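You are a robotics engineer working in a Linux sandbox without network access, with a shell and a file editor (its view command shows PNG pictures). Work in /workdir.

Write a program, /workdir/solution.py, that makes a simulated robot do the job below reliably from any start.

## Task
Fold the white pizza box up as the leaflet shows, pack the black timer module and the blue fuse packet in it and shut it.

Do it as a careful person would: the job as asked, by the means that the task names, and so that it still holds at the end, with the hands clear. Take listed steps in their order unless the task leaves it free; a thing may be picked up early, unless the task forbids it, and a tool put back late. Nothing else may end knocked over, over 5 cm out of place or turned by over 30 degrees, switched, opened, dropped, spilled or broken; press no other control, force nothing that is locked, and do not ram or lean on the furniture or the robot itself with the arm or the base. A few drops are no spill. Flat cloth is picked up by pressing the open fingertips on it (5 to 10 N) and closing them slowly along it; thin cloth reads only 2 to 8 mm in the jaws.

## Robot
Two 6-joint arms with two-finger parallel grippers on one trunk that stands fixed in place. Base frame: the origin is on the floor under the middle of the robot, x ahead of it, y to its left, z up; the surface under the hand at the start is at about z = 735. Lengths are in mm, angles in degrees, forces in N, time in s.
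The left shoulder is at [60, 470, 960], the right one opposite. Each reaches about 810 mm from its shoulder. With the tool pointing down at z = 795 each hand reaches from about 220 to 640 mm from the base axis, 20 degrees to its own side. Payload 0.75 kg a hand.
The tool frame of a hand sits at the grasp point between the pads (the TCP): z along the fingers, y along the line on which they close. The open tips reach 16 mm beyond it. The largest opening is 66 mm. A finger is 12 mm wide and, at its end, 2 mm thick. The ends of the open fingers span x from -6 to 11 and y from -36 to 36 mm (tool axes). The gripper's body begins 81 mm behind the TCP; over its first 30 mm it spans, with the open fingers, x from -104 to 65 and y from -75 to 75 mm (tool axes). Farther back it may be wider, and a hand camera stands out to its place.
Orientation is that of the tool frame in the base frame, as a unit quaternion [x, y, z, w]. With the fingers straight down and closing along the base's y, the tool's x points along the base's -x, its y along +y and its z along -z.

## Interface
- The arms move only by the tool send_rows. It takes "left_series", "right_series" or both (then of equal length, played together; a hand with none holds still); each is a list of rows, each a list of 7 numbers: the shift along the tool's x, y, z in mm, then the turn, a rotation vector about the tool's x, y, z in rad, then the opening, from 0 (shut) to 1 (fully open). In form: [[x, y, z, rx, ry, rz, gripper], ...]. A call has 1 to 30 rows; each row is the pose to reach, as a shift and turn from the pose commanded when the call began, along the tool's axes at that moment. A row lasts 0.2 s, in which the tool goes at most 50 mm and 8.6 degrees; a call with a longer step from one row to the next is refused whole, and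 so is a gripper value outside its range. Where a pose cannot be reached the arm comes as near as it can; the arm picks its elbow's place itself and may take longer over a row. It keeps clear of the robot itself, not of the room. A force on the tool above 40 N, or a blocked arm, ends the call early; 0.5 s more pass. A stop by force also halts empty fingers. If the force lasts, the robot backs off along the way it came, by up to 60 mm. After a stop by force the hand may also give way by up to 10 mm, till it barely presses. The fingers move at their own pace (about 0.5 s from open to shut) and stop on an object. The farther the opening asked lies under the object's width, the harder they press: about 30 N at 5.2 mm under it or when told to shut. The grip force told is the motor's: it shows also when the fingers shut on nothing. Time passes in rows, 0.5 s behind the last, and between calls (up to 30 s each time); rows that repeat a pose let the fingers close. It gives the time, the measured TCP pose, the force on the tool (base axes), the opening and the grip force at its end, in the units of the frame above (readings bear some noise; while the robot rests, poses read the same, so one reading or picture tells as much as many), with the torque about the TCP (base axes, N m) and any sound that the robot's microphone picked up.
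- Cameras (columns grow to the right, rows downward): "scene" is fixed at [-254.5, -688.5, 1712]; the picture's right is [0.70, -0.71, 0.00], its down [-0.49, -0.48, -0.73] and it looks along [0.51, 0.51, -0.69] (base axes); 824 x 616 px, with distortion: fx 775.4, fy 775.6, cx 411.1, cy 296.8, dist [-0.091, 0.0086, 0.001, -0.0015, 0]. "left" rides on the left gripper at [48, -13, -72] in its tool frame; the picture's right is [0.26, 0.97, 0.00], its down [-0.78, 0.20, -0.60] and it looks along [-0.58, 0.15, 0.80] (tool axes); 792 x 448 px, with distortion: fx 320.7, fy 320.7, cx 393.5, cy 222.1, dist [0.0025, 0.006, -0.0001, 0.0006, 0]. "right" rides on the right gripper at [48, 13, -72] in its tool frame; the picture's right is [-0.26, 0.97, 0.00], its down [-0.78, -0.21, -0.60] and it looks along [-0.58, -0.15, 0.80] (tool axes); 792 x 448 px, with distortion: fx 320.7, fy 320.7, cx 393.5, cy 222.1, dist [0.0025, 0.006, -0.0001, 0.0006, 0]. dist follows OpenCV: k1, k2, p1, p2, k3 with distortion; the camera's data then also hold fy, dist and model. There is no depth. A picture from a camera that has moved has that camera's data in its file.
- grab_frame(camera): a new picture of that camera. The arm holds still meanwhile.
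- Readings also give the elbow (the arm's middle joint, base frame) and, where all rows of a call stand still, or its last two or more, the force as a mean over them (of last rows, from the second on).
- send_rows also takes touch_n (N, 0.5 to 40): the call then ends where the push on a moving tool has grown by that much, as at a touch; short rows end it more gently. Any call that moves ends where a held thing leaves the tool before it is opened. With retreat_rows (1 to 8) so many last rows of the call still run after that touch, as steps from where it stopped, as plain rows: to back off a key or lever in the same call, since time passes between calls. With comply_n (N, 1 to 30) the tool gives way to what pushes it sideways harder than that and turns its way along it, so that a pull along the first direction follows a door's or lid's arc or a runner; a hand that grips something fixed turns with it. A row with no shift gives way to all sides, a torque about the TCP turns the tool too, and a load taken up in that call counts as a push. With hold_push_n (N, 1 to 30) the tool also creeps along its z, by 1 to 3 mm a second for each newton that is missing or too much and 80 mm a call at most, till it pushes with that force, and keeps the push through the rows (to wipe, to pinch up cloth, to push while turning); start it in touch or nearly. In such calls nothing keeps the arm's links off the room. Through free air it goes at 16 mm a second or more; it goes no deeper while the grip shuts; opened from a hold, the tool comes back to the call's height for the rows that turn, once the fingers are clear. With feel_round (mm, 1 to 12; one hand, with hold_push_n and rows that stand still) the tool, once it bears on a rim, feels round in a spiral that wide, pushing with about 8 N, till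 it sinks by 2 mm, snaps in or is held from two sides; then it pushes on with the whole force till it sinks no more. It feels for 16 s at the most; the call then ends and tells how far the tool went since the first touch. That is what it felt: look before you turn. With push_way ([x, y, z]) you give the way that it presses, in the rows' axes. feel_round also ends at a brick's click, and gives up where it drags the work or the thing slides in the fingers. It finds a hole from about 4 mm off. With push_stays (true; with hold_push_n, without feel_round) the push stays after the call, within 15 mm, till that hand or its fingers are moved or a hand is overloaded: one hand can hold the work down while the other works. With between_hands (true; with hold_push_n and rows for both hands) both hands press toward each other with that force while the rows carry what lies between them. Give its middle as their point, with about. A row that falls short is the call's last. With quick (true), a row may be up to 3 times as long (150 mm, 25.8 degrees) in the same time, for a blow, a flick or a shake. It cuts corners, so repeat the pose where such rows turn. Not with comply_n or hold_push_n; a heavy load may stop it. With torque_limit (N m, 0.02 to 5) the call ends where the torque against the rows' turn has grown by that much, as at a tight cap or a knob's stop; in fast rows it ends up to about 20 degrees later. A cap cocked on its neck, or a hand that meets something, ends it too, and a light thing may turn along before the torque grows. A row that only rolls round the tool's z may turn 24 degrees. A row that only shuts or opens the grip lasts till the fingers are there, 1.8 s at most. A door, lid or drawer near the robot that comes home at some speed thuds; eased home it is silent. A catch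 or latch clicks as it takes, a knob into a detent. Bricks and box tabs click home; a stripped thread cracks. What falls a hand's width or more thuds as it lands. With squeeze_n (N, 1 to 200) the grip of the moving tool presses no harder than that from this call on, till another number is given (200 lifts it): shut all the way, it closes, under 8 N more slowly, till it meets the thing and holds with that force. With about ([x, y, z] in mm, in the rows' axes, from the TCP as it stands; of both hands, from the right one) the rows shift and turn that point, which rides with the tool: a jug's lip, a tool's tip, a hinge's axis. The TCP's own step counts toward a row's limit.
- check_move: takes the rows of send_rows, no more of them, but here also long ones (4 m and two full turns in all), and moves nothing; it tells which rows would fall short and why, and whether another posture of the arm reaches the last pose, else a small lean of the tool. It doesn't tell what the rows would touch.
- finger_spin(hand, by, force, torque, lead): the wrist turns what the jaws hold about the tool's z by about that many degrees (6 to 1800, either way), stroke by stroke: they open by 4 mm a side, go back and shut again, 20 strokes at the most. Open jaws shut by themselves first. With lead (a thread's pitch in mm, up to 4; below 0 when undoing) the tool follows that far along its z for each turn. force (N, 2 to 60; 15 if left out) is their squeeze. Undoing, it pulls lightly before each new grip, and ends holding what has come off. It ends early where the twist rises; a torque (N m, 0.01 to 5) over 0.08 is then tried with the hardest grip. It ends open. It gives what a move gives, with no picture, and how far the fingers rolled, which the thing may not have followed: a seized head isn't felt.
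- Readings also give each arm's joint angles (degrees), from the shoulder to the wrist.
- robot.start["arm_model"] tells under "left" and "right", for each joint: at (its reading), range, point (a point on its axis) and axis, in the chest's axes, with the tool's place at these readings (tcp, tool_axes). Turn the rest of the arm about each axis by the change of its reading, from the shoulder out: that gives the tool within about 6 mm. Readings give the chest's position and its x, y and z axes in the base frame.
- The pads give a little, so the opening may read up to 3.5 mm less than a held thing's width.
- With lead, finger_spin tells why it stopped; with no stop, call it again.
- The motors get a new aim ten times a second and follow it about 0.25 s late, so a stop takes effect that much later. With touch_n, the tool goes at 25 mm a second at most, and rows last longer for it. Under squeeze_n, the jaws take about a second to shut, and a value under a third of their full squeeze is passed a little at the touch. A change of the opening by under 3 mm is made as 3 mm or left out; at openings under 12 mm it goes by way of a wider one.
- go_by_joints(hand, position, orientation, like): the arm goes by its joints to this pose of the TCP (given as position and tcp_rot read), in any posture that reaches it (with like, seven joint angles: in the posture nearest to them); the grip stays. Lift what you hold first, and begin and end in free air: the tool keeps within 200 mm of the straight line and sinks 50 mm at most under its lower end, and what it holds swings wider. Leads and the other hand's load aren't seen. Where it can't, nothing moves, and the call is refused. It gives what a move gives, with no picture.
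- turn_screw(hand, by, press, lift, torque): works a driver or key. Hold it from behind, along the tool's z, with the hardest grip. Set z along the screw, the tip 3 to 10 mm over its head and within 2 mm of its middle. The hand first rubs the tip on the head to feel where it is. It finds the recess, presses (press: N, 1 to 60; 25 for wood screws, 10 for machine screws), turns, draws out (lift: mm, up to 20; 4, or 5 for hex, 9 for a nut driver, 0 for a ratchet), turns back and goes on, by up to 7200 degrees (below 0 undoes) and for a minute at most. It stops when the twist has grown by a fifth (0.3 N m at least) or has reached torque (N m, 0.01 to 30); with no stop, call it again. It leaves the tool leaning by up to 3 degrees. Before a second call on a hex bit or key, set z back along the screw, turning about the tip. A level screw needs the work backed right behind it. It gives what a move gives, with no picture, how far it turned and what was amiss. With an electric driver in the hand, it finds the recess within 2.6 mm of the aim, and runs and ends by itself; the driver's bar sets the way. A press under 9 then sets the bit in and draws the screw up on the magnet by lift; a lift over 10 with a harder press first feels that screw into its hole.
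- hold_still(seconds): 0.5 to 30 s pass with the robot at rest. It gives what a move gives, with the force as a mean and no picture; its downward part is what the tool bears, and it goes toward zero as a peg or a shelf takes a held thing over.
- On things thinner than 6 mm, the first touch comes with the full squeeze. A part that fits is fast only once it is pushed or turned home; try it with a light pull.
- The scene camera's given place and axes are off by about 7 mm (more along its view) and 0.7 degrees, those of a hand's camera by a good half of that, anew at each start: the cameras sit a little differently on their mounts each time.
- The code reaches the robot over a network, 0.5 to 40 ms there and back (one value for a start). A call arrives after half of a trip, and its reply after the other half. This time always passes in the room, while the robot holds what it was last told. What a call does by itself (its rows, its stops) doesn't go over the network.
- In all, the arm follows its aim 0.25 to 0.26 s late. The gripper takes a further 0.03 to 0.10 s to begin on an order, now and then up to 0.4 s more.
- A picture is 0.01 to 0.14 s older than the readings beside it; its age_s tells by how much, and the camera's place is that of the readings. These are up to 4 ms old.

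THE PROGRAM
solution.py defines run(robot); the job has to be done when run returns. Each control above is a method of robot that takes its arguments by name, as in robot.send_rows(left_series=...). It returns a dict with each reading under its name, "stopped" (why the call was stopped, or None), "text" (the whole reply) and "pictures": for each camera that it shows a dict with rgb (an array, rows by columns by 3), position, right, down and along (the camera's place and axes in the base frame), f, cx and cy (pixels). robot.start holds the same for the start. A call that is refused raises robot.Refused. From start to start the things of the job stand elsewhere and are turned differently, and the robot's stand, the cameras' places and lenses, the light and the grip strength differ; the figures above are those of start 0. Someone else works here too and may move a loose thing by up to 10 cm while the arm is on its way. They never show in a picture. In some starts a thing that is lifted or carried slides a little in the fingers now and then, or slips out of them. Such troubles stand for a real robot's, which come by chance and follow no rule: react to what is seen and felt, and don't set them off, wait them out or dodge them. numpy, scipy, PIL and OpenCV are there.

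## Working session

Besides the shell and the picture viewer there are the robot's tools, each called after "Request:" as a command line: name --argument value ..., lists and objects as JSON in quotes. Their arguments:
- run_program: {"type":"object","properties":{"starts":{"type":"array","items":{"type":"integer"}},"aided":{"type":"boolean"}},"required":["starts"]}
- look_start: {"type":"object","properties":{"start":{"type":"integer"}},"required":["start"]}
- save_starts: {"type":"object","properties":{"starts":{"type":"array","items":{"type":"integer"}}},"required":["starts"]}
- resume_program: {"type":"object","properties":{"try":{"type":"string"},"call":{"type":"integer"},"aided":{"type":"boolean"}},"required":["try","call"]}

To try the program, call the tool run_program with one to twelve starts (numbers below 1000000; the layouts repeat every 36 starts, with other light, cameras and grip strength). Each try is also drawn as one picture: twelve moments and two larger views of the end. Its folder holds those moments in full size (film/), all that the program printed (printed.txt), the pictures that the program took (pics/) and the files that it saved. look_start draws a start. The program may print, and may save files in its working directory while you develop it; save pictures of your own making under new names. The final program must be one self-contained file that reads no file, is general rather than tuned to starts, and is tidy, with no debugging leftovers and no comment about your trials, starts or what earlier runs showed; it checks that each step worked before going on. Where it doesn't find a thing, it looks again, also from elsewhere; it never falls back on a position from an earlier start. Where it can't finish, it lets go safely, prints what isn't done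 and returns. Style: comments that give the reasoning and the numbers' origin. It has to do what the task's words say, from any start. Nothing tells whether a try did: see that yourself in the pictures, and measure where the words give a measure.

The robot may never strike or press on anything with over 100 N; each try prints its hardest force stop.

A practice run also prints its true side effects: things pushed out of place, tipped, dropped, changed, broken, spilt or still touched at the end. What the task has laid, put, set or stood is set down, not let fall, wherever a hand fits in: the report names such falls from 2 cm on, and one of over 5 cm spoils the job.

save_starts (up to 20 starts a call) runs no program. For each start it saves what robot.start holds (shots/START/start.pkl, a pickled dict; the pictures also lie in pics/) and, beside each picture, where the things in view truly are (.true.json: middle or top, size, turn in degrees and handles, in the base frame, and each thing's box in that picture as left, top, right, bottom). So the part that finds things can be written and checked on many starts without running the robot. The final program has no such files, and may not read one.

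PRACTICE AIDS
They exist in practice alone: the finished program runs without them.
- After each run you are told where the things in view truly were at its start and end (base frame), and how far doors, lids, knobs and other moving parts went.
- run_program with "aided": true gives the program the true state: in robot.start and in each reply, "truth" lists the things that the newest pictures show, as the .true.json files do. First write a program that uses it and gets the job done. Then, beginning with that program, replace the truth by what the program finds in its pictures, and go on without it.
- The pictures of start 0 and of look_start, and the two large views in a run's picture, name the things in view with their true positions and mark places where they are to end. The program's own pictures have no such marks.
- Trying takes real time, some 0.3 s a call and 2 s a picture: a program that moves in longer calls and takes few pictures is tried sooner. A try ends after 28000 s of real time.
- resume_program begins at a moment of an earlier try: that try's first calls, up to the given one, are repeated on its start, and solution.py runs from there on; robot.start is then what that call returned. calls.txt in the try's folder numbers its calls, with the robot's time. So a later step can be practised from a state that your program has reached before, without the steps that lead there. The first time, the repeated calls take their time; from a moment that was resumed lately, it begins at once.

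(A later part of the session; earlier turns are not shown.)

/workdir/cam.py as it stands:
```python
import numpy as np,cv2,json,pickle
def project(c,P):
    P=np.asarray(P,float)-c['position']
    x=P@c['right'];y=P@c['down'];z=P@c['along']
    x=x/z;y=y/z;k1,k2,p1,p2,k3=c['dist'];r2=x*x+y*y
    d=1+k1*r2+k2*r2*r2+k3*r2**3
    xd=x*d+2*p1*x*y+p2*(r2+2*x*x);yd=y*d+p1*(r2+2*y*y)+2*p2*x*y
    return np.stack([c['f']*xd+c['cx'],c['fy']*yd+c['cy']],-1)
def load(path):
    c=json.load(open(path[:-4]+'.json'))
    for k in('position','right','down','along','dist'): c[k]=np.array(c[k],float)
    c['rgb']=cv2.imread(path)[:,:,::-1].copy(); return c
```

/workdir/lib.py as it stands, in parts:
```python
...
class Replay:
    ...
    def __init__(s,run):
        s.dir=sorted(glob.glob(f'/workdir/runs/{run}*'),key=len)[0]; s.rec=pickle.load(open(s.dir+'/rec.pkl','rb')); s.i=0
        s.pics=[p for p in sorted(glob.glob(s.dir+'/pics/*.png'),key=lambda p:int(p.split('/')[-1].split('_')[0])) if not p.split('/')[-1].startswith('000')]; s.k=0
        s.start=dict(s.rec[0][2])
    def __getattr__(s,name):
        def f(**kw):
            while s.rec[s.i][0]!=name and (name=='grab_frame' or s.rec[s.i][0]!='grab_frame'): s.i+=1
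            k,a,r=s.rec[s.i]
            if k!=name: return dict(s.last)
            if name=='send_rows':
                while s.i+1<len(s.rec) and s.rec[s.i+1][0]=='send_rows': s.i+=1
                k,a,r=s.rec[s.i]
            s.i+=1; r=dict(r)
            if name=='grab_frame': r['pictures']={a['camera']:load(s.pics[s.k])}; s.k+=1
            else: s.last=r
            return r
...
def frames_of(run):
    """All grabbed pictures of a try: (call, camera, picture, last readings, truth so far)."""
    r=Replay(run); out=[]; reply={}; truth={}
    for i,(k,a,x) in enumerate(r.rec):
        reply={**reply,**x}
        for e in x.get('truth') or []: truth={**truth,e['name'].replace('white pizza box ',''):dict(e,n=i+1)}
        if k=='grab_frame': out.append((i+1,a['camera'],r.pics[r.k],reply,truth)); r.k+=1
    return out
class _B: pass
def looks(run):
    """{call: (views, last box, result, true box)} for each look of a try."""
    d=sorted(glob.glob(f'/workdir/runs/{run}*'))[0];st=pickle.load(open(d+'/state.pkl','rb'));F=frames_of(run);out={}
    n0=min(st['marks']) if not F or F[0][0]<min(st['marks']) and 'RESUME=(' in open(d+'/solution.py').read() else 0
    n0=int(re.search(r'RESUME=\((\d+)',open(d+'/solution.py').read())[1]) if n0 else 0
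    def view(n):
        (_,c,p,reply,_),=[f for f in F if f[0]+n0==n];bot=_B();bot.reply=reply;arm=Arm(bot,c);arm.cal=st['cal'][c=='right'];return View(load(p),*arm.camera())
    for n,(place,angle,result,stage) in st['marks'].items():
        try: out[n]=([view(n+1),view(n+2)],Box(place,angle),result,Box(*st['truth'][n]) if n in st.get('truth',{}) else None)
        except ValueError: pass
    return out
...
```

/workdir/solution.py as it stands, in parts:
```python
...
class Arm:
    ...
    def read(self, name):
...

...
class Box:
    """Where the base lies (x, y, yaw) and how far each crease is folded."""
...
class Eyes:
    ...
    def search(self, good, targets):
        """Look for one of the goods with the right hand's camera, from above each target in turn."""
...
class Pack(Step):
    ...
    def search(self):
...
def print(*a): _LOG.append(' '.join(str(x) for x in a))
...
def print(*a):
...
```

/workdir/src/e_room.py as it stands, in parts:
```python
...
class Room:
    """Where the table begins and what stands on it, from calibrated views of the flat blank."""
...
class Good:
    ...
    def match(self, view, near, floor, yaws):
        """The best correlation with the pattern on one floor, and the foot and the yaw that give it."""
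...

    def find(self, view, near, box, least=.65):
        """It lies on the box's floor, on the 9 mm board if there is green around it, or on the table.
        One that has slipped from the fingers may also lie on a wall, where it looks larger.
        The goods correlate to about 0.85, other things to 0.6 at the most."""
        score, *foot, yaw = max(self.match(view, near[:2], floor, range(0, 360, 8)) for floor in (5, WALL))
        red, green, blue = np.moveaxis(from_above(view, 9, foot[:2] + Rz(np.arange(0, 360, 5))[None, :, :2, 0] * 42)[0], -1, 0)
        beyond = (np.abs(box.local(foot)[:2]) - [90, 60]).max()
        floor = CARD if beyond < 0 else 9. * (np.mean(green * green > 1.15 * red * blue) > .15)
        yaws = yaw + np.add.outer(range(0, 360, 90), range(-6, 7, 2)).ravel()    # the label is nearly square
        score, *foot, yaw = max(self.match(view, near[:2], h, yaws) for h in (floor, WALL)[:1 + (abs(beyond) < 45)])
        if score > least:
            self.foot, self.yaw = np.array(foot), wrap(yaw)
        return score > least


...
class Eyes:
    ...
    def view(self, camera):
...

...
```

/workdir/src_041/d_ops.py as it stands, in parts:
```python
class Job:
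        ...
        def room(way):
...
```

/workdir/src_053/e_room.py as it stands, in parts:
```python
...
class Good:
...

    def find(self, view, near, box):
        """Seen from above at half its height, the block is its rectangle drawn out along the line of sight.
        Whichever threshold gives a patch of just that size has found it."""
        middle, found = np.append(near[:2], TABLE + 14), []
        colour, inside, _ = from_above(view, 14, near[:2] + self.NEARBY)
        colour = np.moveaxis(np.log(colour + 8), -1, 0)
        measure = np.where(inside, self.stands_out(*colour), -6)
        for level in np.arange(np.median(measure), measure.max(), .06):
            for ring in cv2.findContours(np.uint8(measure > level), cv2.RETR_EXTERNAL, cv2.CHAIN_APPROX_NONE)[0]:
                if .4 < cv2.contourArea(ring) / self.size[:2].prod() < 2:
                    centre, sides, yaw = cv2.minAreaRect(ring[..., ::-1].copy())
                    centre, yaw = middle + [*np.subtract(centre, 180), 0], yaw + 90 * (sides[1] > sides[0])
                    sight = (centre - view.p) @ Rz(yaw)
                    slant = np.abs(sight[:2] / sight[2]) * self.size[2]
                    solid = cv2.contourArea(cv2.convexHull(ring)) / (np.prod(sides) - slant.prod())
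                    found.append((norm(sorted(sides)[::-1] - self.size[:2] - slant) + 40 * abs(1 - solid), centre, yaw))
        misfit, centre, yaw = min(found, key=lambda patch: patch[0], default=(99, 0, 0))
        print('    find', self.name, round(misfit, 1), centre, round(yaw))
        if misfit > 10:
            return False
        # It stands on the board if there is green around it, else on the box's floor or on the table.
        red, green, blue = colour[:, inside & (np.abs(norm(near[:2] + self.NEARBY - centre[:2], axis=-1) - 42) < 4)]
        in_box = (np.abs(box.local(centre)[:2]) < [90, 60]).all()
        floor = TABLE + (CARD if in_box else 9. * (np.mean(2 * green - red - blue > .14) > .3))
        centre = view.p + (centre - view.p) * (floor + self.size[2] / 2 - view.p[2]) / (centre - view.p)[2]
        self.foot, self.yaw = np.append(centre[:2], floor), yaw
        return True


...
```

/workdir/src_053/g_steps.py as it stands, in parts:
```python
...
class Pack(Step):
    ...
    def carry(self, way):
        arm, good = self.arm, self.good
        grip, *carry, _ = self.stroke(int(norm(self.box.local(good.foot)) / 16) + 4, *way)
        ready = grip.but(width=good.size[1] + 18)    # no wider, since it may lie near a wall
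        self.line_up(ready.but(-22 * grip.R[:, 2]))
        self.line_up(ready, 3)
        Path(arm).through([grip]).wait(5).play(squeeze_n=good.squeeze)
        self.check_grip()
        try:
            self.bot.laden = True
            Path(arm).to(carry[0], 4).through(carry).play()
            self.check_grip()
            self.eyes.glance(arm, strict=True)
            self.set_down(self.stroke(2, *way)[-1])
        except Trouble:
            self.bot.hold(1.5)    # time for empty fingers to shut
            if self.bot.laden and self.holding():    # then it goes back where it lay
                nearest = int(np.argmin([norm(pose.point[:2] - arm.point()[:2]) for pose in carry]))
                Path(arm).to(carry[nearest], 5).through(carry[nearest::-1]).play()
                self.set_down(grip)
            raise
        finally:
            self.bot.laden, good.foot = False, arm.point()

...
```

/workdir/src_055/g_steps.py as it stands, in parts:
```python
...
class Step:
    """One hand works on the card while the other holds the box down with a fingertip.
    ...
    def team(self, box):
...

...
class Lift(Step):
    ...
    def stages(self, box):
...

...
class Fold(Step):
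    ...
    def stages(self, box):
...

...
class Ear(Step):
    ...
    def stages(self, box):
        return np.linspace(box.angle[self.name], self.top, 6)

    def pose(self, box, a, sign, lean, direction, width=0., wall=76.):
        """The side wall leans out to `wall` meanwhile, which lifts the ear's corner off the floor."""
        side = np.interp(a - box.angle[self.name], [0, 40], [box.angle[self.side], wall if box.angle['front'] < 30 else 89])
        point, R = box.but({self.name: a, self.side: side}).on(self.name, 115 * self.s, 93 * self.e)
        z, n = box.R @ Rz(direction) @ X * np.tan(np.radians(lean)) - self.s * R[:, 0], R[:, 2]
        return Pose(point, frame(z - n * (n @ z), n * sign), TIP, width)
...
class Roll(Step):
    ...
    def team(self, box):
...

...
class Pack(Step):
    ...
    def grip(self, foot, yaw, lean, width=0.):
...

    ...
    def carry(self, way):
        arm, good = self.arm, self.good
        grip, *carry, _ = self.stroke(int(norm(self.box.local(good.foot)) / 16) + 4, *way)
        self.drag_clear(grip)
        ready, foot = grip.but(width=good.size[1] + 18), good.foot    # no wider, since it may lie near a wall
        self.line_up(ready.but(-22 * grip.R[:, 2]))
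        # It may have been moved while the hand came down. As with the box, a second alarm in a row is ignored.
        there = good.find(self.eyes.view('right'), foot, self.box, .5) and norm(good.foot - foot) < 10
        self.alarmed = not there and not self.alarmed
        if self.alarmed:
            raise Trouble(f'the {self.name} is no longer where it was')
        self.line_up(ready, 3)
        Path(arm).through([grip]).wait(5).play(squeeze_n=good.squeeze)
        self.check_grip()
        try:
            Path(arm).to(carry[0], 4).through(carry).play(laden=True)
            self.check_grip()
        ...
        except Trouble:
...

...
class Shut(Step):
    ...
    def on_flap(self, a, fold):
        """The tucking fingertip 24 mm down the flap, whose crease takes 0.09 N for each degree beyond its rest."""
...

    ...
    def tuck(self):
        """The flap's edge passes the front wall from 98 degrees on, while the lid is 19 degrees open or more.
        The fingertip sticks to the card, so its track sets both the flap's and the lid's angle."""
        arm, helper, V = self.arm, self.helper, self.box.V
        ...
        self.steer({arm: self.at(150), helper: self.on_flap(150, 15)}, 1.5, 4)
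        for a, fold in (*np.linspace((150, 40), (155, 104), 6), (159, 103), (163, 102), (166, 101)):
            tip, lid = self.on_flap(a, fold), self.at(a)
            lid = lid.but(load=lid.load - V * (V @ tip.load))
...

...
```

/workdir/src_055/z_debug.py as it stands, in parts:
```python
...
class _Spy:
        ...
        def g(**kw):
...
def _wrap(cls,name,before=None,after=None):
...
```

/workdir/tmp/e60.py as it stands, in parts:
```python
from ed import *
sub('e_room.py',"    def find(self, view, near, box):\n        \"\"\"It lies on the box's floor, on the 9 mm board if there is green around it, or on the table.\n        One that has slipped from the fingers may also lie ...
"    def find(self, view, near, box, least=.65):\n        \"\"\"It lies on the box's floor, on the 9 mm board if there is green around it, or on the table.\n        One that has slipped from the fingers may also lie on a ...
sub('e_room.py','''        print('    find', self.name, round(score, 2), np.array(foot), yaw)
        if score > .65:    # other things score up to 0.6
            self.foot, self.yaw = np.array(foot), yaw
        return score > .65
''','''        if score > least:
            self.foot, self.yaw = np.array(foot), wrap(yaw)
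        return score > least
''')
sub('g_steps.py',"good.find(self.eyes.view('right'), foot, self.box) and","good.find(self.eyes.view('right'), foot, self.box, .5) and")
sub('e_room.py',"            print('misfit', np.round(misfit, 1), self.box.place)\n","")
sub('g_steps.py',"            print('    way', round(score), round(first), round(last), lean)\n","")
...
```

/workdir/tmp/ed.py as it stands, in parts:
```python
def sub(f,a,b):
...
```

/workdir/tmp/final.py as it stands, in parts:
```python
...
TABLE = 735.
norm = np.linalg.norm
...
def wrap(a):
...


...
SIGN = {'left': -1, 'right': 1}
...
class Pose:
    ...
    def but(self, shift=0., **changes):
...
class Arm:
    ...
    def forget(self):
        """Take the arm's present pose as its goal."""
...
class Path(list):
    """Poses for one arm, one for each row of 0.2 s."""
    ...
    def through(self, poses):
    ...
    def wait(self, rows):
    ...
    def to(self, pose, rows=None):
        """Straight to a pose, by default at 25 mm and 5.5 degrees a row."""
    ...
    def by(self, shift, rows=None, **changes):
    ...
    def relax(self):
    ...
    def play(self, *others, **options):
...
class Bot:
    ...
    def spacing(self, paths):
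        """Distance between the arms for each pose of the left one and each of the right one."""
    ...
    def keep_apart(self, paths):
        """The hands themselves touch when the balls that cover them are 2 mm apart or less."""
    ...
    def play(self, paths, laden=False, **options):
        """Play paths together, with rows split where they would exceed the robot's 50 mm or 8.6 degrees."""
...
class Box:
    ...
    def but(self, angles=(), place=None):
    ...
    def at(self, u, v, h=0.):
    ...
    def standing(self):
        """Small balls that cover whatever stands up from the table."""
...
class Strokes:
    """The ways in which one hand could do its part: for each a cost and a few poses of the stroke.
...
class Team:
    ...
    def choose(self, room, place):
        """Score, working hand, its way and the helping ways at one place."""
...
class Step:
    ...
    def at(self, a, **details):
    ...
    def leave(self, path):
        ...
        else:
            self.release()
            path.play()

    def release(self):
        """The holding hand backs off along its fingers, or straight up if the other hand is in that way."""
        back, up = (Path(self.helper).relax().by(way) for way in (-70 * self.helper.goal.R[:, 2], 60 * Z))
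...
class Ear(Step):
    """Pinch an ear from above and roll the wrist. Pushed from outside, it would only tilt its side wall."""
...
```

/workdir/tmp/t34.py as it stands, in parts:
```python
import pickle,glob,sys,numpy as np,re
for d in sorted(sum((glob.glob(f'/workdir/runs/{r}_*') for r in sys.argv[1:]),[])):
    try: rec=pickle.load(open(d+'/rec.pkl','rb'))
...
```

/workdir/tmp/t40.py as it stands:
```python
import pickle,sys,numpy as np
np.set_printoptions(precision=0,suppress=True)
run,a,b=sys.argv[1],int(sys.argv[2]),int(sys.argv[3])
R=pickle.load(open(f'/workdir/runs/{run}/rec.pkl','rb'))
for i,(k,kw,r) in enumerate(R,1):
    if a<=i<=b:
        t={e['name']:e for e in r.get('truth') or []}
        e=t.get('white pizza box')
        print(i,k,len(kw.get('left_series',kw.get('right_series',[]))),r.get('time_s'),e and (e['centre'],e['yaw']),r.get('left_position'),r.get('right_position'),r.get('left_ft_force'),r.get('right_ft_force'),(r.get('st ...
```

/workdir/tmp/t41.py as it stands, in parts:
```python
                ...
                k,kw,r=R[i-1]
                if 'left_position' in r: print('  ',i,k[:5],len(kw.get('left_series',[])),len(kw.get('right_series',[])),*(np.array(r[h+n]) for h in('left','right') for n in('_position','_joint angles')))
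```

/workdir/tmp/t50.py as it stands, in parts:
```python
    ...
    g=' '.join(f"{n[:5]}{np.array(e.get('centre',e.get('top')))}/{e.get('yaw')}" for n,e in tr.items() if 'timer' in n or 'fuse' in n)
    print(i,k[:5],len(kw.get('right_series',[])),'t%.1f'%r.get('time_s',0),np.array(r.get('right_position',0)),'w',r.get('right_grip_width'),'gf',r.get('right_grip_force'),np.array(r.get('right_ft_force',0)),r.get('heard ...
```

```bash
cd /workdir && cat > tmp/t61.py <<'E'
from lib import *
import lib;from lib import _B
for d in sorted(sum((glob.glob(f'/workdir/runs/{r}_*') for r in sys.argv[1:]),[])):
    try: rec=pickle.load(open(d+'/rec.pkl','rb'));st=pickle.load(open(d+'/state.pkl','rb'))
    except Exception: continue
    src=open(d+'/solution.py').read();n0=int(re.search(r'RESUME=\((\d+)',src)[1]) if 'RESUME=(' in src else 0
    M=sorted(st['marks'])
    for m0,m1 in zip(M,M[1:]):
        if 'lid' not in st['marks'][m1][2] or 'flap' not in st['marks'][m1][2] or m1<n0+5: continue
        out=[];T={};box=Box(*st['truth'][m0]);reply={}
        for i,(k,kw,r) in enumerate(rec,n0+1):
            reply.update(r)
            for e in r.get('truth') or []: T[e['name'].replace('white pizza box ','')]=e
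            if m0<i<m1 and k=='send_rows' and len(kw.get('left_series',[]))==len(kw.get('right_series',[]))==2:
                s=f"{T['back wall']['now']+T['lid']['now']:.0f}/{T['lid flap']['now']:.0f}"
                if not out or out[-1]!=s: out.append(s)
        a=st['truth'][m1][1];print(d[-11:].replace('_start','.'),m1,'OK ' if a['back']+a['lid']>180 else 'BAD',' '.join(out))
E
./py tmp/t61.py 051 052 053 055
```

```text
/051.1 507 OK  153/54 155/57 158/59 159/71 158/76 157/91 157/94 156/115 157/117 157/112 157/100 162/101 163/103 166/102 168/101
/051.1 510 OK  
051.10 518 BAD 165/51 166/51 165/51 165/54 166/60 166/68 167/64 168/61 170/54 171/53 171/52 173/44 173/43
051.10 549 BAD 164/34 164/36 168/36 169/36 170/36 173/36 176/28 177/16 177/14 177/12 177/10
051.10 588 BAD 152/32 153/33 156/41 162/42 167/37 168/37 170/37 173/37 176/34 176/33 176/29 177/15 178/14 178/13
051.10 622 BAD 151/33 154/34 157/40 161/43 167/38 167/37 171/37 172/37 174/37 176/32 177/14 178/14 178/13
051.10 666 BAD 152/33 154/41 158/43 164/42 168/37 169/37 170/37 171/37 173/37 176/31 177/16 178/13 178/12
051.28 562 BAD 151/54 153/61 155/65 156/77 156/90 152/111 151/109 157/103 156/106 156/113
051.28 592 BAD 153/37 154/49 158/50 163/48 164/44 167/44 170/41 172/41 176/35 177/18 178/12
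051.28 624 BAD 105/37 157/45 160/43 166/41 168/41 174/41 176/32 176/31 176/30 176/28
051.28 656 BAD 152/36 155/46 158/48 163/49 168/42 169/41 170/41 171/41 174/41 176/32 177/15 178/12 178/11
051.28 693 BAD 153/37 153/38 155/48 160/50 162/46 166/44 167/42 171/41 173/41 175/41 176/34 176/31 176/25 177/18 177/15 178/12 178/11
/051.5 486 OK  153/54 154/63 156/66 157/72 157/86 156/103 158/110 158/111 161/111 169/94
/051.6 562 BAD 159/49 157/54 156/56
/051.6 597 OK  152/44 152/45 154/53 157/56 160/61 160/77 162/87 160/93 161/116 161/118 161/107 165/104 170/92
/051.8 568 BAD 158/54 157/55
/051.8 614 BAD 110/53 106/53 103/53 104/53 103/53 105/53 106/53 107/53 106/53
/051.8 662 OK  155/52 157/57 158/66 158/80 160/89 162/91 162/99 163/107 166/106 166/104 168/92 171/91 172/91
/051.9 481 OK  152/57 156/60 159/62 158/62 158/71 159/80 160/86 162/88 160/109 160/112 160/110 163/102 166/97 172/91
052.10 503 OK  153/45 152/45 150/45 148/45 148/54 151/60 152/67 156/72 156/73 157/79 158/95 161/98 164/99 166/98
052.11 473 OK  152/41 150/41 147/41 146/42 147/51 150/58 155/58 153/59 155/66 158/58 158/71 158/84 162/86 162/93 164/97 165/94
052.12 610 OK  155/41 153/41 151/41 150/43 153/48 156/54 156/55 157/66 158/75 159/88 160/88 162/94 166/99 169/101
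052.13 561 OK  153/42 152/42 147/42 146/42 147/53 148/55 150/59 152/60 155/57 157/60 158/70 159/83 162/85 163/92 164/94 165/95
052.14 529 OK  151/45 150/45 149/45 147/54 150/62 153/64 154/70 156/81 158/92 161/92 165/92 166/92
/052.2 601 OK  152/45 150/45 152/45 146/46 147/56 148/57 151/64 151/66 153/72 156/72 157/73 159/73 159/87 162/93 165/97 168/97
052.28 560 OK  153/45 152/45 150/45 149/51 152/56 152/57 154/65 157/70 159/73 161/87 162/92 162/94 164/99 167/100
/052.3 532 OK  152/46 151/46 150/46 148/52 151/61 153/65 155/73 156/88 158/93 161/96 161/97 164/97 167/96
/052.7 529 OK  152/40 148/40 147/40 148/50 150/57 155/58 154/58 156/63 157/74 158/88 162/83 162/84 162/86 163/93 166/97 166/98 167/94
/052.8 609 OK  153/40 152/40 151/40 149/40 147/51 151/51 153/56 157/56 158/61 160/69 159/85 161/87 162/98 163/101 166/104 166/103 170/101 170/100
053.51 617 BAD 154/42 152/42
053.51 646 OK  153/42 155/44 157/52 159/60 160/70 162/84 162/97 165/103 168/105 168/104
053.52 600 BAD 152/42 153/42 149/42 148/42
053.52 631 OK  151/44 150/44 145/46 149/54 148/56 150/58 151/59 153/61 155/69 156/82 156/97 159/99 162/100 165/97
053.55 602 BAD 
053.55 625 BAD 153/40 150/40 150/46 152/54 155/55
053.55 654 OK  151/43 152/43 153/48 156/52 158/61 160/70 160/88 160/96 162/100 163/97 167/95
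053.58 725 BAD 152/42
053.58 760 OK  151/43 150/47 152/54 156/56 156/58 156/66 158/77 158/89 158/91 160/101 163/106 164/104 167/104 171/91
053.60 599 BAD 152/41 151/41 149/41 149/49
053.60 628 OK  151/44 150/44 150/49 151/56 154/58 157/65 157/81 157/92 159/98 162/99 165/97 169/92
053.61 762 BAD 152/41 151/41 151/42 152/53 152/54 155/60
053.61 793 OK  151/44 153/44 152/44 146/44 150/49 153/53 152/54 155/58 156/69 158/80 159/99 162/98 165/97 168/94
055.36 621 OK  152/42 150/42 147/42 148/53 150/60 154/60 156/66 157/76 158/90 161/92 162/90 162/93 162/97 171/91
055.40 542 OK  152/42 151/42 150/42 145/44 149/50 149/52 152/58 155/59 158/66 159/78 159/88 161/94 161/95 163/96 164/98 167/96
055.53 679 BAD 154/44 155/44 152/44 150/44 149/44 151/56 152/64 155/74 157/88 162/81 162/79 163/78 163/77 163/76
055.53 709 BAD 156/44 155/44 154/44 151/44 152/45 155/50 159/56 160/67 161/80 162/80 163/79
055.53 739 OK  156/47 155/47 154/47 151/47 153/47 155/50 156/50 157/60 158/72 159/83 159/86 162/89 165/93 167/95
055.59 626 OK  152/43 151/43 148/43 147/43 148/53 150/60 153/63 154/72 156/82 157/93 160/96 164/96 166/97
055.63 558 OK  151/42 149/42 147/42 147/53 150/61 152/63 154/73 155/84 155/102 156/100 158/99 162/99 165/98
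055.65 675 OK  152/46 150/46 151/56 150/57 153/64 156/70 157/78 158/94 160/96 164/93 167/92
055.66 623 BAD 153/42 150/42 149/44 150/56 152/63 155/69 155/70 156/82 158/90 159/90 163/89 163/90 163/93 162/94 163/94 163/92
055.66 635 BAD 
055.66 650 BAD 
055.66 671 BAD 
055.66 702 OK  156/47 154/47 156/47 157/47 158/47 158/51 160/65 160/79 162/85 162/88 162/90 162/91 171/91 172/91
055.67 592 OK  152/44 150/44 148/44 147/44 147/52 147/53 149/61 153/64 154/74 155/89 158/94 160/97 163/98 166/98
055.68 529 OK  152/43 151/43 146/43 145/44 149/52 151/60 153/61 155/69 156/81 156/98 159/100 162/100 165/98
055.69 556 OK  153/42 150/42 148/42 149/50 152/61 156/61 158/67 158/81 160/93 161/103 162/102 166/102 168/101
055.70 573 BAD 131/51 146/51 149/51 151/51 157/51 158/51 156/56
055.70 605 OK  152/44 151/44 149/50 152/55 156/63 155/68 157/69 158/80 158/95 158/98 159/108 160/108 160/103 163/101 167/100
055.71 550 BAD 154/42 153/42 146/42 147/42 148/52 149/52 150/58 153/64 152/66 155/68 156/66 159/68 159/79 161/89 162/91 162/96 162/97
055.71 577 OK  154/48 153/48 155/51 156/64 157/74 157/91 160/95 164/94 167/94
```

```bash
cd /workdir && for s in 63 66 71; do grep -B4 -A2 "would touch" runs/055_start$s/log.txt | cut -c1-170; done; grep -B4 -A3 "41 N" runs/055_start69/log.txt | cut -c1-200; grep -B4 -A3 "would meet" runs/055_start69/log.txt | cut -c1-200;  awk '/STEP pack/{f=1} /STEP shut/{f=0} f' runs/055_start70/log.txt | cut -c1-150; awk '/STEP pack/{f=1} /STEP shut/{f=0} f' runs/055_start63/log.txt | cut -c1-150
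```

```text
  look 158 si-=82 si+=85 fe+=85 be+=-6 |[371.   -4.2 -86.4] off [-0.1 -0.8  0.1]  377/382 0.7s 
STEP ear front ear- 6 ['left', (1, 0, 0), [((50, 130), 120, 27, -90)]]
    glance 162 right 27/27 [0.7 0.7 0. ] off [ 0.7 -0.1  0.1] 
    glance 164 left 64/64 [-0.  -0.3 -0.1] off [ 0.7 -0.4 -0. ] 
Trying again: the arms would touch
  look 174 si-=73 fe-=87 si+=84 fe+=85 be+=-6 |[380.7   8.8 -91.1] off [ 0.3 -0.4 -0.1]  338/352 0.7s 
-- stage 1 done, robot 401 s, real 638 s
  look 206 si-=78 si+=86 fe+=85 be+=-9 |[361.1 -17.3 -89.3] off [-0.2 -0.2  0.1]  293/312 0.2s 
STEP ear front ear- 10 ['left', (1, 0, 0), [((50, 130), 120, 27, -90)]]
    glance 210 right 28/28 [0.3 0.4 0. ] off [0.1 0.2 0.1] 
    glance 212 left 53/63 [ 0.9 -0.4 -0.1] off [ 1.  -0.2 -0. ] 
Trying again: the arms would touch
  look 220 si-=73 fe-=87 si+=86 fe+=85 be+=-9 |[372.4  -6.3 -94.5] off [0.9 0.2 0.1]  315/332 0.6s 
-- stage 1 done, robot 502 s, real 805 s
  look 161 si-=82 si+=84 fe+=85 |[373.   -3.1 -85.4] off [ 0.3 -0.1 -0. ]  362/369 0.6s 
STEP ear front ear- 5 ['left', (1, 0, 0), [((50, 130), 120, 27, -90)]]
    glance 165 right 26/26 [-0.1  0.1 -0.1] off [ 0.2 -0.  -0.1] 
    glance 167 left 45/46 [ 0.2 -0.3  0.1] off [ 0.4 -0.3  0. ] 
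Trying again: the arms would touch
  look 177 si-=73 fe-=88 si+=84 fe+=85 |[382.9   8.6 -90.3] off [ 0.3 -0.   0. ]  337/338 0.7s 
-- stage 1 done, robot 396 s, real 622 s
  look 50  |[400.9  38.1  -3.9] off [-0.9 -0.3 -0. ]  451/451 0.2s 
goal [380. -20. -80.] 18
slide [  0.    2.2 -36.1] 11 (((-58, 236), -80, 32, 0), ((70, -135), 10, 32, 0)) left
    glance 54 left 75/76 [ 1.5 -0.  -0.1] off [ 0.7 -0.2 -0.1] 
  [stopped] 56 stopped in row 3 (left hand): the force on the tool passed its limit at 41 N (the readings are from after the stop); the commanded pose is n
Trying again: stopped in row 3 (left hand): the force on the tool passed its limit at 41 N (the readings are from after the stop); the commanded pose is now the measured one
  look 60  |[402.8  36.8  -6. ] off [-0.1 -0.1 -0. ]  453/455 0.3s 
slide [ -2.7   3.3 -34. ] 12 (((-58, 236), -80, 32, 0), ((70, -135), 10, 32, 0)) left
    glance 64 left 75/76 [ 1.3  0.2 -0.1] off [ 1.2  0.2 -0.1] 
  look 423 fr=89 to=88 in=91 fl=52 si-=89 fe-=90 be-=88 wi-=102 si+=90 fe+=90 be+=88 wi+=93 |[341.6  81.8 169.2] off [-0.1 -1.1 -0. ] to-5 in+5 290/349 0.2s 
STEP raise back 8 ['right', (-1, 0), [((30, 0), 30, 27, 90)]]
    glance 428 left 12/13 [ 0.2  0.1 -0.2] off [ 0.2 -0.9 -0.2] to-5 in+5
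    glance 430 right 34/34 [0.7 0.1 0.3] off [ 0.9 -0.9  0.1] to-5 in+5
  [key] 432 right hand o row 29 (row 29: the arm would meet the other arm; short by 6.0 mm and 0.0 degrees)
Trying again: row 29 (row 29: the arm would meet the other arm; short by 6.0 mm and 0.0 degrees)
  look 438 fr=89 to=88 in=91 ba=34 fl=53 si-=89 fe-=90 be-=89 wi-=102 si+=90 fe+=90 be+=89 wi+=93 |[341.2  83.  169.1] off [ 0.3 -0.5  0.1] to-5 in+5 ba-3 li+4 293/325 4.2s 
-- stage 6 done, robot 1066 s, real 1795 s
goal [420. -20. 120.] 8
STEP pack timer module 13 ['right', (0, -15), []]
    find 473 timer module True 0.88 [ 436.4 -313.9  744. ] -176
    find 475 timer module True 0.9 [ 435.4 -315.   744. ] -178
    find 480 timer module True 0.65 [ 458.1 -280.3  744. ] -176
Trying again: the timer module is no longer where it was
  look 483 fr=89 to=87 in=92 ba=37 fl=56 si-=89 fe-=90 be-=90 wi-=99 si+=89 fe+=90 be+=90 wi+=96 |[403.3 -39.3  29.6] off [ 0.1 -0.7  0. ] to-4 in+4 2
STEP pack timer module 11 ['right', (0, -15), []]
    find 488 timer module True 0.88 [ 458.1 -280.3  744. ] -176
    find 490 timer module True 0.9 [ 458.1 -280.3  744. ] -176
    find 493 timer module True 0.9 [ 458.1 -280.3  744. ] -176
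    short 494 10.8 [-6.  -3.1 20.5]
Trying again: something is in the way of the fingers
  look 497 fr=89 to=87 in=92 ba=37 fl=56 si-=89 fe-=90 be-=90 wi-=99 si+=89 fe+=90 be+=90 wi+=96 |[403.3 -39.3  29.6] off [0.3 0.3 0.1] to-4 in+4 296/
STEP pack timer module 10 ['right', (180, 15), []]
    find 502 timer module True 0.87 [ 457.1 -280.4  744. ] -176
    find 504 timer module True 0.91 [ 459.1 -280.2  744. ] -176
    find 509 timer module True 0.9 [ 458.1 -280.3  744. ] -176
    short 513 3.4 [ 0.8 -0.2 -2.2]
    glance 516 right 38/43 [ 0.2  0.5 -0.2] off [ 0.5  0.7 -0. ] to-4 in+4
    find 524 timer module True 0.87 [371.4 -47.5 738. ] -150
  look 525 fr=89 to=87 in=92 ba=37 fl=56 si-=89 fe-=90 be-=90 wi-=99 si+=89 fe+=90 be+=90 wi+=96 |[403.3 -39.3  29.6] off [ 0.2 -0.5  0.2] to-4 in+4 2
STEP pack fuse packet 3 ['right', (0, -28), []]
    find 530 fuse packet True 0.8 [ 429.6 -226.1  744. ] -172
    find 532 fuse packet True 0.8 [ 430.7 -227.   744. ] -174
    find 537 fuse packet True 0.74 [ 432.8 -227.8  744. ] -174
    glance 543 right 30/38 [-0.3  0.7 -0.1] off [-0.2  0.2  0.1] to-4 in+4
    find 552 fuse packet True 0.79 [433.5  -9.5 738. ] -150
  look 553 fr=89 to=87 in=92 ba=37 fl=56 si-=89 fe-=90 be-=90 wi-=99 si+=89 fe+=90 be+=90 wi+=96 |[403.3 -39.3  29.6] off [ 0.3 -0.4  0.1] to-4 in+4 2
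-- stage 7 done, robot 1309 s, real 2129 s
STEP pack timer module 11 ['right', (90, -15), []]
    find 438 timer module True 0.87 [ 358.8 -262.5  744. ] -114
    find 440 timer module True 0.91 [ 358.8 -262.5  744. ] -112
    find 445 timer module True 0.91 [ 358.4 -263.4  744. ] -114
  [stopped] 448 stopped in row 16 (right hand): the held thing left the tool; the commanded pose is now the measured one
Trying again: stopped in row 16 (right hand): the held thing left the tool; the commanded pose is now the measured one
  look 453 fr=89 to=83 in=96 ba=40 li=5 fl=52 si-=91 fe-=90 be-=89 wi-=100 si+=89 fe+=90 be+=89 wi+=98 |[380.7 -36.1   0.7] off [ 0.3 -0.9  0.1] ba-3 
STEP pack timer module 10 ['right', (270, 15), []]
    find 458 timer module True 0.9 [ 362.3 -146.   735. ] -112
    find 460 timer module True 0.9 [ 362.3 -146.   735. ] -110
    find 465 timer module True 0.89 [ 357.9 -151.8  744. ] -112
Trying again: the timer module is no longer where it was
  look 467 fr=89 to=83 in=96 ba=40 li=5 fl=52 si-=91 fe-=90 be-=89 wi-=100 si+=89 fe+=90 be+=89 wi+=98 |[380.7 -36.1   0.7] off [ 0.6 -0.9  0.1]  251/
STEP pack timer module 9 ['right', (90, -15), []]
    find 472 timer module True 0.9 [ 362.3 -146.   735. ] -112
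    find 474 timer module True 0.91 [ 362.3 -146.   735. ] -110
    find 477 timer module True 0.92 [ 362.3 -146.   735. ] -112
    glance 484 right 16/16 [0.8 1.  0.1] off [1.3 0.1 0.2] 
    short 488 3.6 [ 2.9  2.9 -2.8]
    find 495 timer module True 0.87 [348.9 -26.2 738. ] -90
  look 496 fr=89 to=83 in=96 ba=40 li=5 fl=52 si-=91 fe-=90 be-=89 wi-=100 si+=89 fe+=90 be+=89 wi+=98 |[380.7 -36.1   0.7] off [ 0.9 -0.4  0.1]  249/
STEP pack fuse packet 3 ['right', (90, -15), []]
    find 501 fuse packet True 0.82 [ 286.2 -231.3  744. ] 66
    find 503 fuse packet True 0.94 [ 286.8 -232.6  744. ] 68
    find 507 fuse packet True 0.92 [ 285.8 -232.2  744. ] -112
    glance 513 right 53/57 [ 0.2  0.6 -0.1] off [1.1 0.2 0. ] 
    find 525 fuse packet True 0.92 [421.8 -25.6 738. ] 90
  look 526 fr=89 to=83 in=96 ba=40 li=5 fl=52 si-=91 fe-=90 be-=89 wi-=100 si+=89 fe+=90 be+=89 wi+=98 |[380.7 -36.1   0.7] off [ 0.9 -0.6  0.1]  312/
-- stage 7 done, robot 1205 s, real 1985 s
```

```bash
cd /workdir && ./py tmp/t20.py 055_start63 163 172 | cut -c1-170; cat > tmp/t62.py <<'E'
from lib import *
import lib;from lib import _B
run,n=sys.argv[1],int(sys.argv[2])
d=glob.glob(f'/workdir/runs/{run}*')[0];rec=pickle.load(open(d+'/rec.pkl','rb'));st=pickle.load(open(d+'/state.pkl','rb'))
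reply={}
for k,kw,r in rec[:n]: reply.update(r)
class R_: start=reply
Bot.restate=lambda s:None
bot=Bot(R_)
for a,c in zip(bot.arms,st['cal']): a.cal=c;a.forget()
m=max(k for k in st['marks'] if k<=n);box=Box(*st['truth'][m])
E=_B();E.bot=bot;E.box=box
s=Ear('front','-');s.eyes,s.bot,s.way,s.helps=E,bot,(1,0,0),[((50,130),120,27,-90)];s.arm,s.helper=bot.left,bot.right
path = Path(s.arm).through(s.at(a, wall=wall) for a, wall in np.linspace((s.top, 76), (.58 * s.top, 84), 9))
path.to(s.at(.58 * s.top, wall=92), 2).wait(2).to(s.at(.58 * s.top, wall=86), 1).by(0, 3, width=20).by(Z * 55)
print('still',bot.spacing([path])[:,0])
for nm,way in(('back',-70*s.helper.goal.R[:,2]),('up',60*Z)):
    p=Path(s.helper).relax().by(way);S=bot.spacing([path,p]);print(nm,S[0],S[:,-1])
E
./py tmp/t62.py 055_start63 168
```

```text
163 send_ 0/6 t374 | [-93.4 -93.6  59.3] w26 F[0.4 0.1 1.2] | [ 49.8 129.1   3.7] w0 F[ 4.3 -5.  16.4] fw0 wt0 iw0 ls82 rs85 lfe-1
164 grab_ 0/0 t374 | [-93.4 -93.6  59.3] w26 F[0.4 0.1 1.2] | [ 49.8 129.1   3.7] w0 F[ 4.3 -5.  16.4] fw0 wt0 iw0 ls82 rs85 lfe-1
165 send_ 4/0 t376 | [-93.3 -91.   27.4] w26 F[-2.4 -1.1  1.6] | [ 49.6 129.4   4.1] w0 F[ 4.5 -5.3 16.1] fw0 wt0 iw0 ls82 rs85 lfe-1
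166 send_ 1/0 t376 | [-95.2 -91.2  23.4] w26 F[-3.5 -0.6  0.7] | [ 49.6 129.4   4.1] w0 F[ 4.  -4.8 16.5] fw0 wt0 iw0 ls82 rs85 lfe-1
167 send_ 1/0 t377 | [-95.7 -92.6  23.3] w26 F[ 2.8  1.6 -1.5] | [ 49.6 129.4   4.1] w0 F[ 3.8 -4.9 16.6] fw0 wt0 iw0 ls82 rs85 lfe-1
168 send_ 1/0 t378 | [-96.5 -93.4  22.6] w26 F[ 2.3  1.8 -2. ] | [ 49.9 129.1   3. ] w0 F[ 2.8 -4.6 16.7] fw0 wt0 iw0 ls82 rs85 lfe-1
169 send_ 3/0 t379 | [-95.  -93.1  23.6] w2 F[ 4.   2.5 -0.1] | [ 49.9 129.1   3. ] w0 F[ 3.7 -4.8 16.3] fw0 wt0 iw0 ls82 rs85 lfe-2
170 send_ 22/0 t384 | [-77.8 -28.   27.7] w2 F[2.4 2.2 0.6] | [ 49.6 129.7   3.7] w0 F[ 4.3 -3.9 16.5] fw0 wt0 iw0 ls76 rs85 lfe146
171 hold_ 0/0 t393 | [-77.8 -27.9  28.2] w2 F[ 3.5  3.  -1.5] | [ 49.9 129.5   3.5] w0 F[ 3.6 -4.5 16.5] fw0 wt0 iw0 ls75 rs85 lfe146
172 send_ 0/5 t394 | [-78.1 -28.2  28.1] w2 F[1.7 2.3 0.5] | [ 65.5 103.5  65. ] w0 F[-3.   3.3 -2.2] fw0 wt0 iw0 ls76 rs85 lfe146 rfe85
still [78.4 26.5 15.5  8.3  6.1  9.2 16.8 27.5 20.8 16.4  8.6  1.4  1.4  1.4 12.4 12.4 12.4 12.4 18.8 29.  41.8]
back [78.4 78.4 78.4 72.4 70.7 73.5] [ 73.5  34.7  16.7  -0.1 -14.2 -22.5 -21.4 -11.9   1.9  17.2  18.2  21.7  21.7  21.7  17.4  17.4  17.4  17.4  15.3  14.6  13.8]
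up [78.4 78.4 78.4 77.8 80.3 85.7] [ 85.7  12.6  -3.4 -15.5 -20.2 -15.4  -3.8  11.   27.   28.5  24.9  22.9  22.9  22.9  26.4  26.4  26.4  26.4  16.9  11.6  11.5]
```

```bash
cd /workdir && python3 tmp/t40.py 055_start70 556 573 | cut -c1-150; python3 - <<'E'
import pickle
R=pickle.load(open('/workdir/runs/055_start70/rec.pkl','rb'))
for n in(559,560,561,562,563,564,565):
    r=R[n-1][2];print(n,r.get('left_joint angles'),[(e['name'][16:],e['centre']) for e in r.get('truth') or [] if e['name'].endswith(('back wall','wall top','box lid','inside top'))])
E
```

```text
556 send_rows 26 1314.8 ([403.0, -40.0, 736.0], 30.0) [291.9, 174.6, 830.5] [438.7, -99.8, 816.2] [0.5, -0.1, 1.4] [0.6, 1.3, 1.5] 
557 grab_frame 0 None ([403.0, -40.0, 736.0], 30.0) None None None None 
558 send_rows 6 1316.6 ([403.0, -40.0, 736.0], 30.0) [291.7, 174.8, 830.3] [438.1, -100.5, 795.2] [1.2, -0.8, 1.3] [-2.0, -1.7, 21.8] 
559 grab_frame 0 None ([403.0, -40.0, 736.0], 30.0) None None None None 
560 send_rows 4 1318.2 ([405.0, -42.0, 736.0], 30.0) [303.1, 156.2, 813.8] [439.6, -102.0, 793.9] [-7.0, 12.7, 10.9] [-0.8, -2.3, 20.4] 
561 send_rows 30 1324.8 ([405.0, -42.0, 736.0], 30.0) [392.1, -3.7, 828.6] [439.6, -101.9, 793.9] [3.4, -3.6, 0.9] [-1.5, -2.4, 21.3] 
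562 send_rows 9 1327.1 ([405.0, -42.0, 736.0], 30.0) [383.4, 15.2, 797.3] [439.7, -102.0, 793.8] [-5.8, 7.4, 8.4] [-1.5, -2.8, 21.2] 
563 send_rows 10 1329.6 ([437.0, -86.0, 777.0], 29.0) [384.1, 14.4, 793.1] [449.1, -113.6, 862.3] [-1.1, 1.0, -0.1] [1.7, -0.7, -3.5] 
564 send_rows 2 1330.5 ([433.0, -81.0, 774.0], 28.0) [384.8, 15.2, 792.4] [447.5, -108.4, 858.5] [-1.5, 1.8, 1.3] [0.9, -3.8, 4.4] 
565 send_rows 2 1331.4 ([428.0, -75.0, 774.0], 28.0) [385.3, 14.3, 796.3] [441.8, -102.0, 858.5] [-0.6, 1.7, -2.0] [4.6, -2.6, 3.9] 
566 send_rows 2 1332.4 ([427.0, -75.0, 774.0], 28.0) [386.1, 12.7, 798.2] [441.4, -101.8, 858.2] [0.3, 0.8, -1.2] [3.0, -2.9, 3.7] 
567 send_rows 2 1333.3 ([425.0, -74.0, 773.0], 28.0) [386.5, 13.2, 798.8] [439.5, -101.4, 856.9] [-1.2, 0.6, -1.1] [1.9, -3.9, 3.6] 
568 send_rows 2 1334.2 ([421.0, -66.0, 767.0], 28.0) [386.1, 15.8, 796.6] [440.1, -101.0, 847.7] [2.0, -0.9, 0.8] [1.3, -4.4, 5.7] 
569 send_rows 2 1335.1 ([419.0, -61.0, 760.0], 28.0) [386.4, 16.1, 796.6] [441.0, -102.7, 838.3] [-3.2, 5.0, 2.1] [3.1, -3.6, 4.0] 
570 send_rows 2 1336.1 ([417.0, -57.0, 755.0], 27.0) [387.5, 14.3, 799.7] [441.0, -104.2, 828.6] [-3.8, 6.2, 4.2] [4.4, -7.3, 4.5] 
571 send_rows 2 1337.0 ([416.0, -57.0, 754.0], 27.0) [387.4, 14.3, 799.4] [440.8, -104.1, 828.3] [-3.3, 8.1, 10.0] [4.7, -8.2, -2.0] 
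572 send_rows 9 1339.3 ([423.0, -72.0, 736.0], 25.0) [383.6, 32.7, 870.5] [444.3, -121.7, 904.3] [0.0, 0.0, -1.4] [-1.3, 1.2, -3.3] 
573 send_rows 24 1344.7 ([423.0, -72.0, 736.0], 25.0) [418.6, 132.1, 1022.3] [354.1, -129.0, 960.6] [0.7, 0.3, -1.6] [3.5, 2.6, 1.1] 
559 None [('wall top', [432.0, -90.0, 780.0]), ('lid', [333.0, 83.0, 797.0])]
560 [40.2, 17.4, 0.0, 128.8, 70.1, 26.2, 2.3] [('wall top', [434.0, -92.0, 779.0]), ('lid', [334.0, 81.0, 796.0])]
561 [48.2, 42.3, 0.0, 74.6, 27.6, 47.7, 58.1] [('wall top', [434.0, -92.0, 779.0]), ('lid', [397.0, -28.0, 813.0]), ('back wall', [374.0, 12.0, 758.0])]
562 [46.3, 38.5, 0.0, 96.6, 70.7, 25.3, 8.9] [('wall top', [434.0, -92.0, 779.0]), ('back wall', [374.0, 12.0, 758.0]), ('lid', [399.0, -31.0, 808.0])]
563 [46.4, 39.2, 0.0, 96.2, 70.5, 25.2, 9.1] [('wall top', [444.0, -104.0, 848.0]), ('lid', [396.0, -16.0, 827.0]), ('back wall', [407.0, -31.0, 755.0])]
564 [46.3, 39.2, 0.0, 96.2, 70.5, 25.2, 9.1] [('wall top', [443.0, -98.0, 844.0]), ('lid', [400.0, -18.0, 827.0]), ('back wall', [404.0, -27.0, 753.0])]
565 [46.2, 38.8, 0.0, 96.2, 70.4, 25.2, 9.2] [('wall top', [437.0, -92.0, 844.0]), ('lid', [401.0, -26.0, 824.0]), ('back wall', [398.0, -21.0, 753.0])]
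```

```bash
cd /workdir/tmp && cat > e.py <<'E'
from ed import *
sub('e_room.py','def find(self, view, near, box, least=.65):','def find(self, view, near, box):')
sub('e_room.py','''        if score > least:
            self.foot, self.yaw = np.array(foot), wrap(yaw)
        return score > least
''','''        if score > .65:
            self.foot, self.yaw = np.array(foot), wrap(yaw)
        return score > .65

    def unmoved(self, view):
        """From close by the fingers hide part of it, so a weaker likeness will do."""
        score, *foot, _ = self.match(view, self.foot[:2], self.foot[2] - TABLE, self.yaw + np.arange(-8, 9, 4))
        return score > .5 and norm(foot - self.foot) < 9
''')
sub('g_steps.py','''        ready, foot = grip.but(width=good.size[1] + 18), good.foot    # no''','''        ready = grip.but(width=good.size[1] + 18)    # no''')
sub('g_steps.py','''        there = good.find(self.eyes.view('right'), foot, self.box, .5) and norm(good.foot - foot) < 10
        self.alarmed = not there and not self.alarmed
''','''        self.alarmed = not self.alarmed and not good.unmoved(self.eyes.view('right'))
''')
sub('g_steps.py','''        The fingertip sticks to the card, so its track sets both the flap's and the lid's angle."""''','''        The fingertip sticks to the card, so its track sets both the flap's and the lid's angle. It aims 10 degrees
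        beyond, since the back wall gives way, and the leading hand lags so as not to bring the lid down early."""''')
sub('g_steps.py','''        for a, fold in (*np.linspace((150, 40), (155, 104), 6), (159, 103), (163, 102), (166, 101)):
            tip, lid = self.on_flap(a, fold), self.at(a)''','''        for a, fold, lag in (*np.linspace((150, 40, 0), (155, 110, 3), 6), (159, 109, 2.5), (163, 106, 1), (166, 102, 0)):
            tip, lid = self.on_flap(a, fold), self.at(a - lag)''')
sub('g_steps.py','''        return np.linspace(box.angle[self.name], self.top, 6)

    def pose(self, box, a, sign, lean, direction, width=0., wall=76.):''','''        return np.linspace(box.angle[self.name], self.top, 6)

    def work(self, box):
        return Strokes(self.ways, lambda *way: [*(self.pose(box, a, *way) for a in self.stages(box)),
                                                self.pose(box, .58 * self.top, *way, wall=92)], box.standing())

    def pose(self, box, a, sign, lean, direction, width=0., wall=76.):''')
s=open('/workdir/src/z_debug.py').read()
s+='''_wrap(Good,'unmoved',lambda g,*a:setattr(g,'_best',0),lambda g,r,*a:print('    near',_N[0],g.name,r,round(g._best,2)))
'''
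open('/workdir/src/z_debug.py','w').write(s)
E
python3 e.py; cd ..; cat > tmp/t63.py <<'E'
from lib import *
import lib
for run in('055_start63','055_start36','055_start40','055_start53','055_start67','055_start59'):
    st=pickle.load(open(f'runs/{run}/state.pkl','rb'));room=Room.__new__(Room);room.__dict__.update(st['room']);out=[]
    M=sorted(st['marks'])
    for m0,m1 in zip(M,M[1:]):
        r=st['marks'][m1][2]
        if len(r)==1 and 'ear' in list(r)[0]:
            box=Box(*st['truth'][m0]);n=list(r)[0];e=Ear(n.split()[0],n[-1]);a=e.team(box).choose(room,box.place)[0]
            e.work=lambda b:Step.work(e,b);out.append(f'{n} {e.team(box).choose(room,box.place)[0]:.0f}->{a:.0f}')
    print(run,out)
E
./py tmp/t63.py
```

```text
055_start63 ['front ear+ 8->8', 'front ear- 6->5', 'back ear- 12->8', 'back ear+ 11->6']
055_start36 ['front ear+ 9->9', 'front ear- 12->12', 'back ear- 17->11', 'back ear+ 14->14']
055_start40 ['front ear- 13->13', 'front ear+ 6->6', 'back ear+ 13->6', 'back ear- 21->12']
055_start53 ['front ear+ 5->5', 'front ear- 9->9', 'back ear- 14->7', 'back ear+ 5->-1', 'back ear- 3->3']
055_start67 ['front ear+ -1->-1', 'front ear- 16->9', 'back ear- 5->5', 'back ear+ 6->6']
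055_start59 ['front ear+ 3->3', 'front ear- 7->7', 'back ear- 5->1', 'back ear+ 9->4']
```

```bash
cd /workdir/tmp && cat > e.py <<'E'
from ed import *
sub('g_steps.py','''    def work(self, box):
        return Strokes(self.ways, lambda *way: [*(self.pose(box, a, *way) for a in self.stages(box)),
                                                self.pose(box, .58 * self.top, *way, wall=92)], box.standing())

''','')
sub('g_steps.py','''            self.release()
            path.play()
''','''            self.release()
            if not self.bot.keep_apart([path]):
                Path(self.helper).by(20 * Z - 70 * SIGN[self.helper.hand] * Y).play()
            path.play()
''')
E
python3 e.py; cd ..; sed -i 's/^for nm,way in.*/for nm,way in(("back",-70*s.helper.goal.R[:,2]),("side",-70*s.helper.goal.R[:,2]+20*Z-70*Y)):/' tmp/t62.py; ./py tmp/t62.py 055_start63 168; ./mk.sh; cp -r src src_056; cat src/[a-y]_*.py > tmp/final.py; python3 tmp/lint.py tmp/final.py | grep -v "unused local"
```

```text
still [78.4 26.5 15.5  8.3  6.1  9.2 16.8 27.5 20.8 16.4  8.6  1.4  1.4  1.4 12.4 12.4 12.4 12.4 18.8 29.  41.8]
back [78.4 78.4 78.4 72.4 70.7 73.5] [ 73.5  34.7  16.7  -0.1 -14.2 -22.5 -21.4 -11.9   1.9  17.2  18.2  21.7  21.7  21.7  17.4  17.4  17.4  17.4  15.3  14.6  13.8]
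side [78.4 78.4 78.4 81.1 88.2 99.  99.  99. ] [99.  99.  87.8 72.1 58.5 48.3 42.3 41.1 44.8 52.7 47.4 44.2 44.2 44.2 49.7 49.7 49.7 49.7 44.9 43.1 44.5]
unused globals {'run', '_', 'j'}
stored never read set()
read never defined {'extend', 'append'}
longest line 153
```

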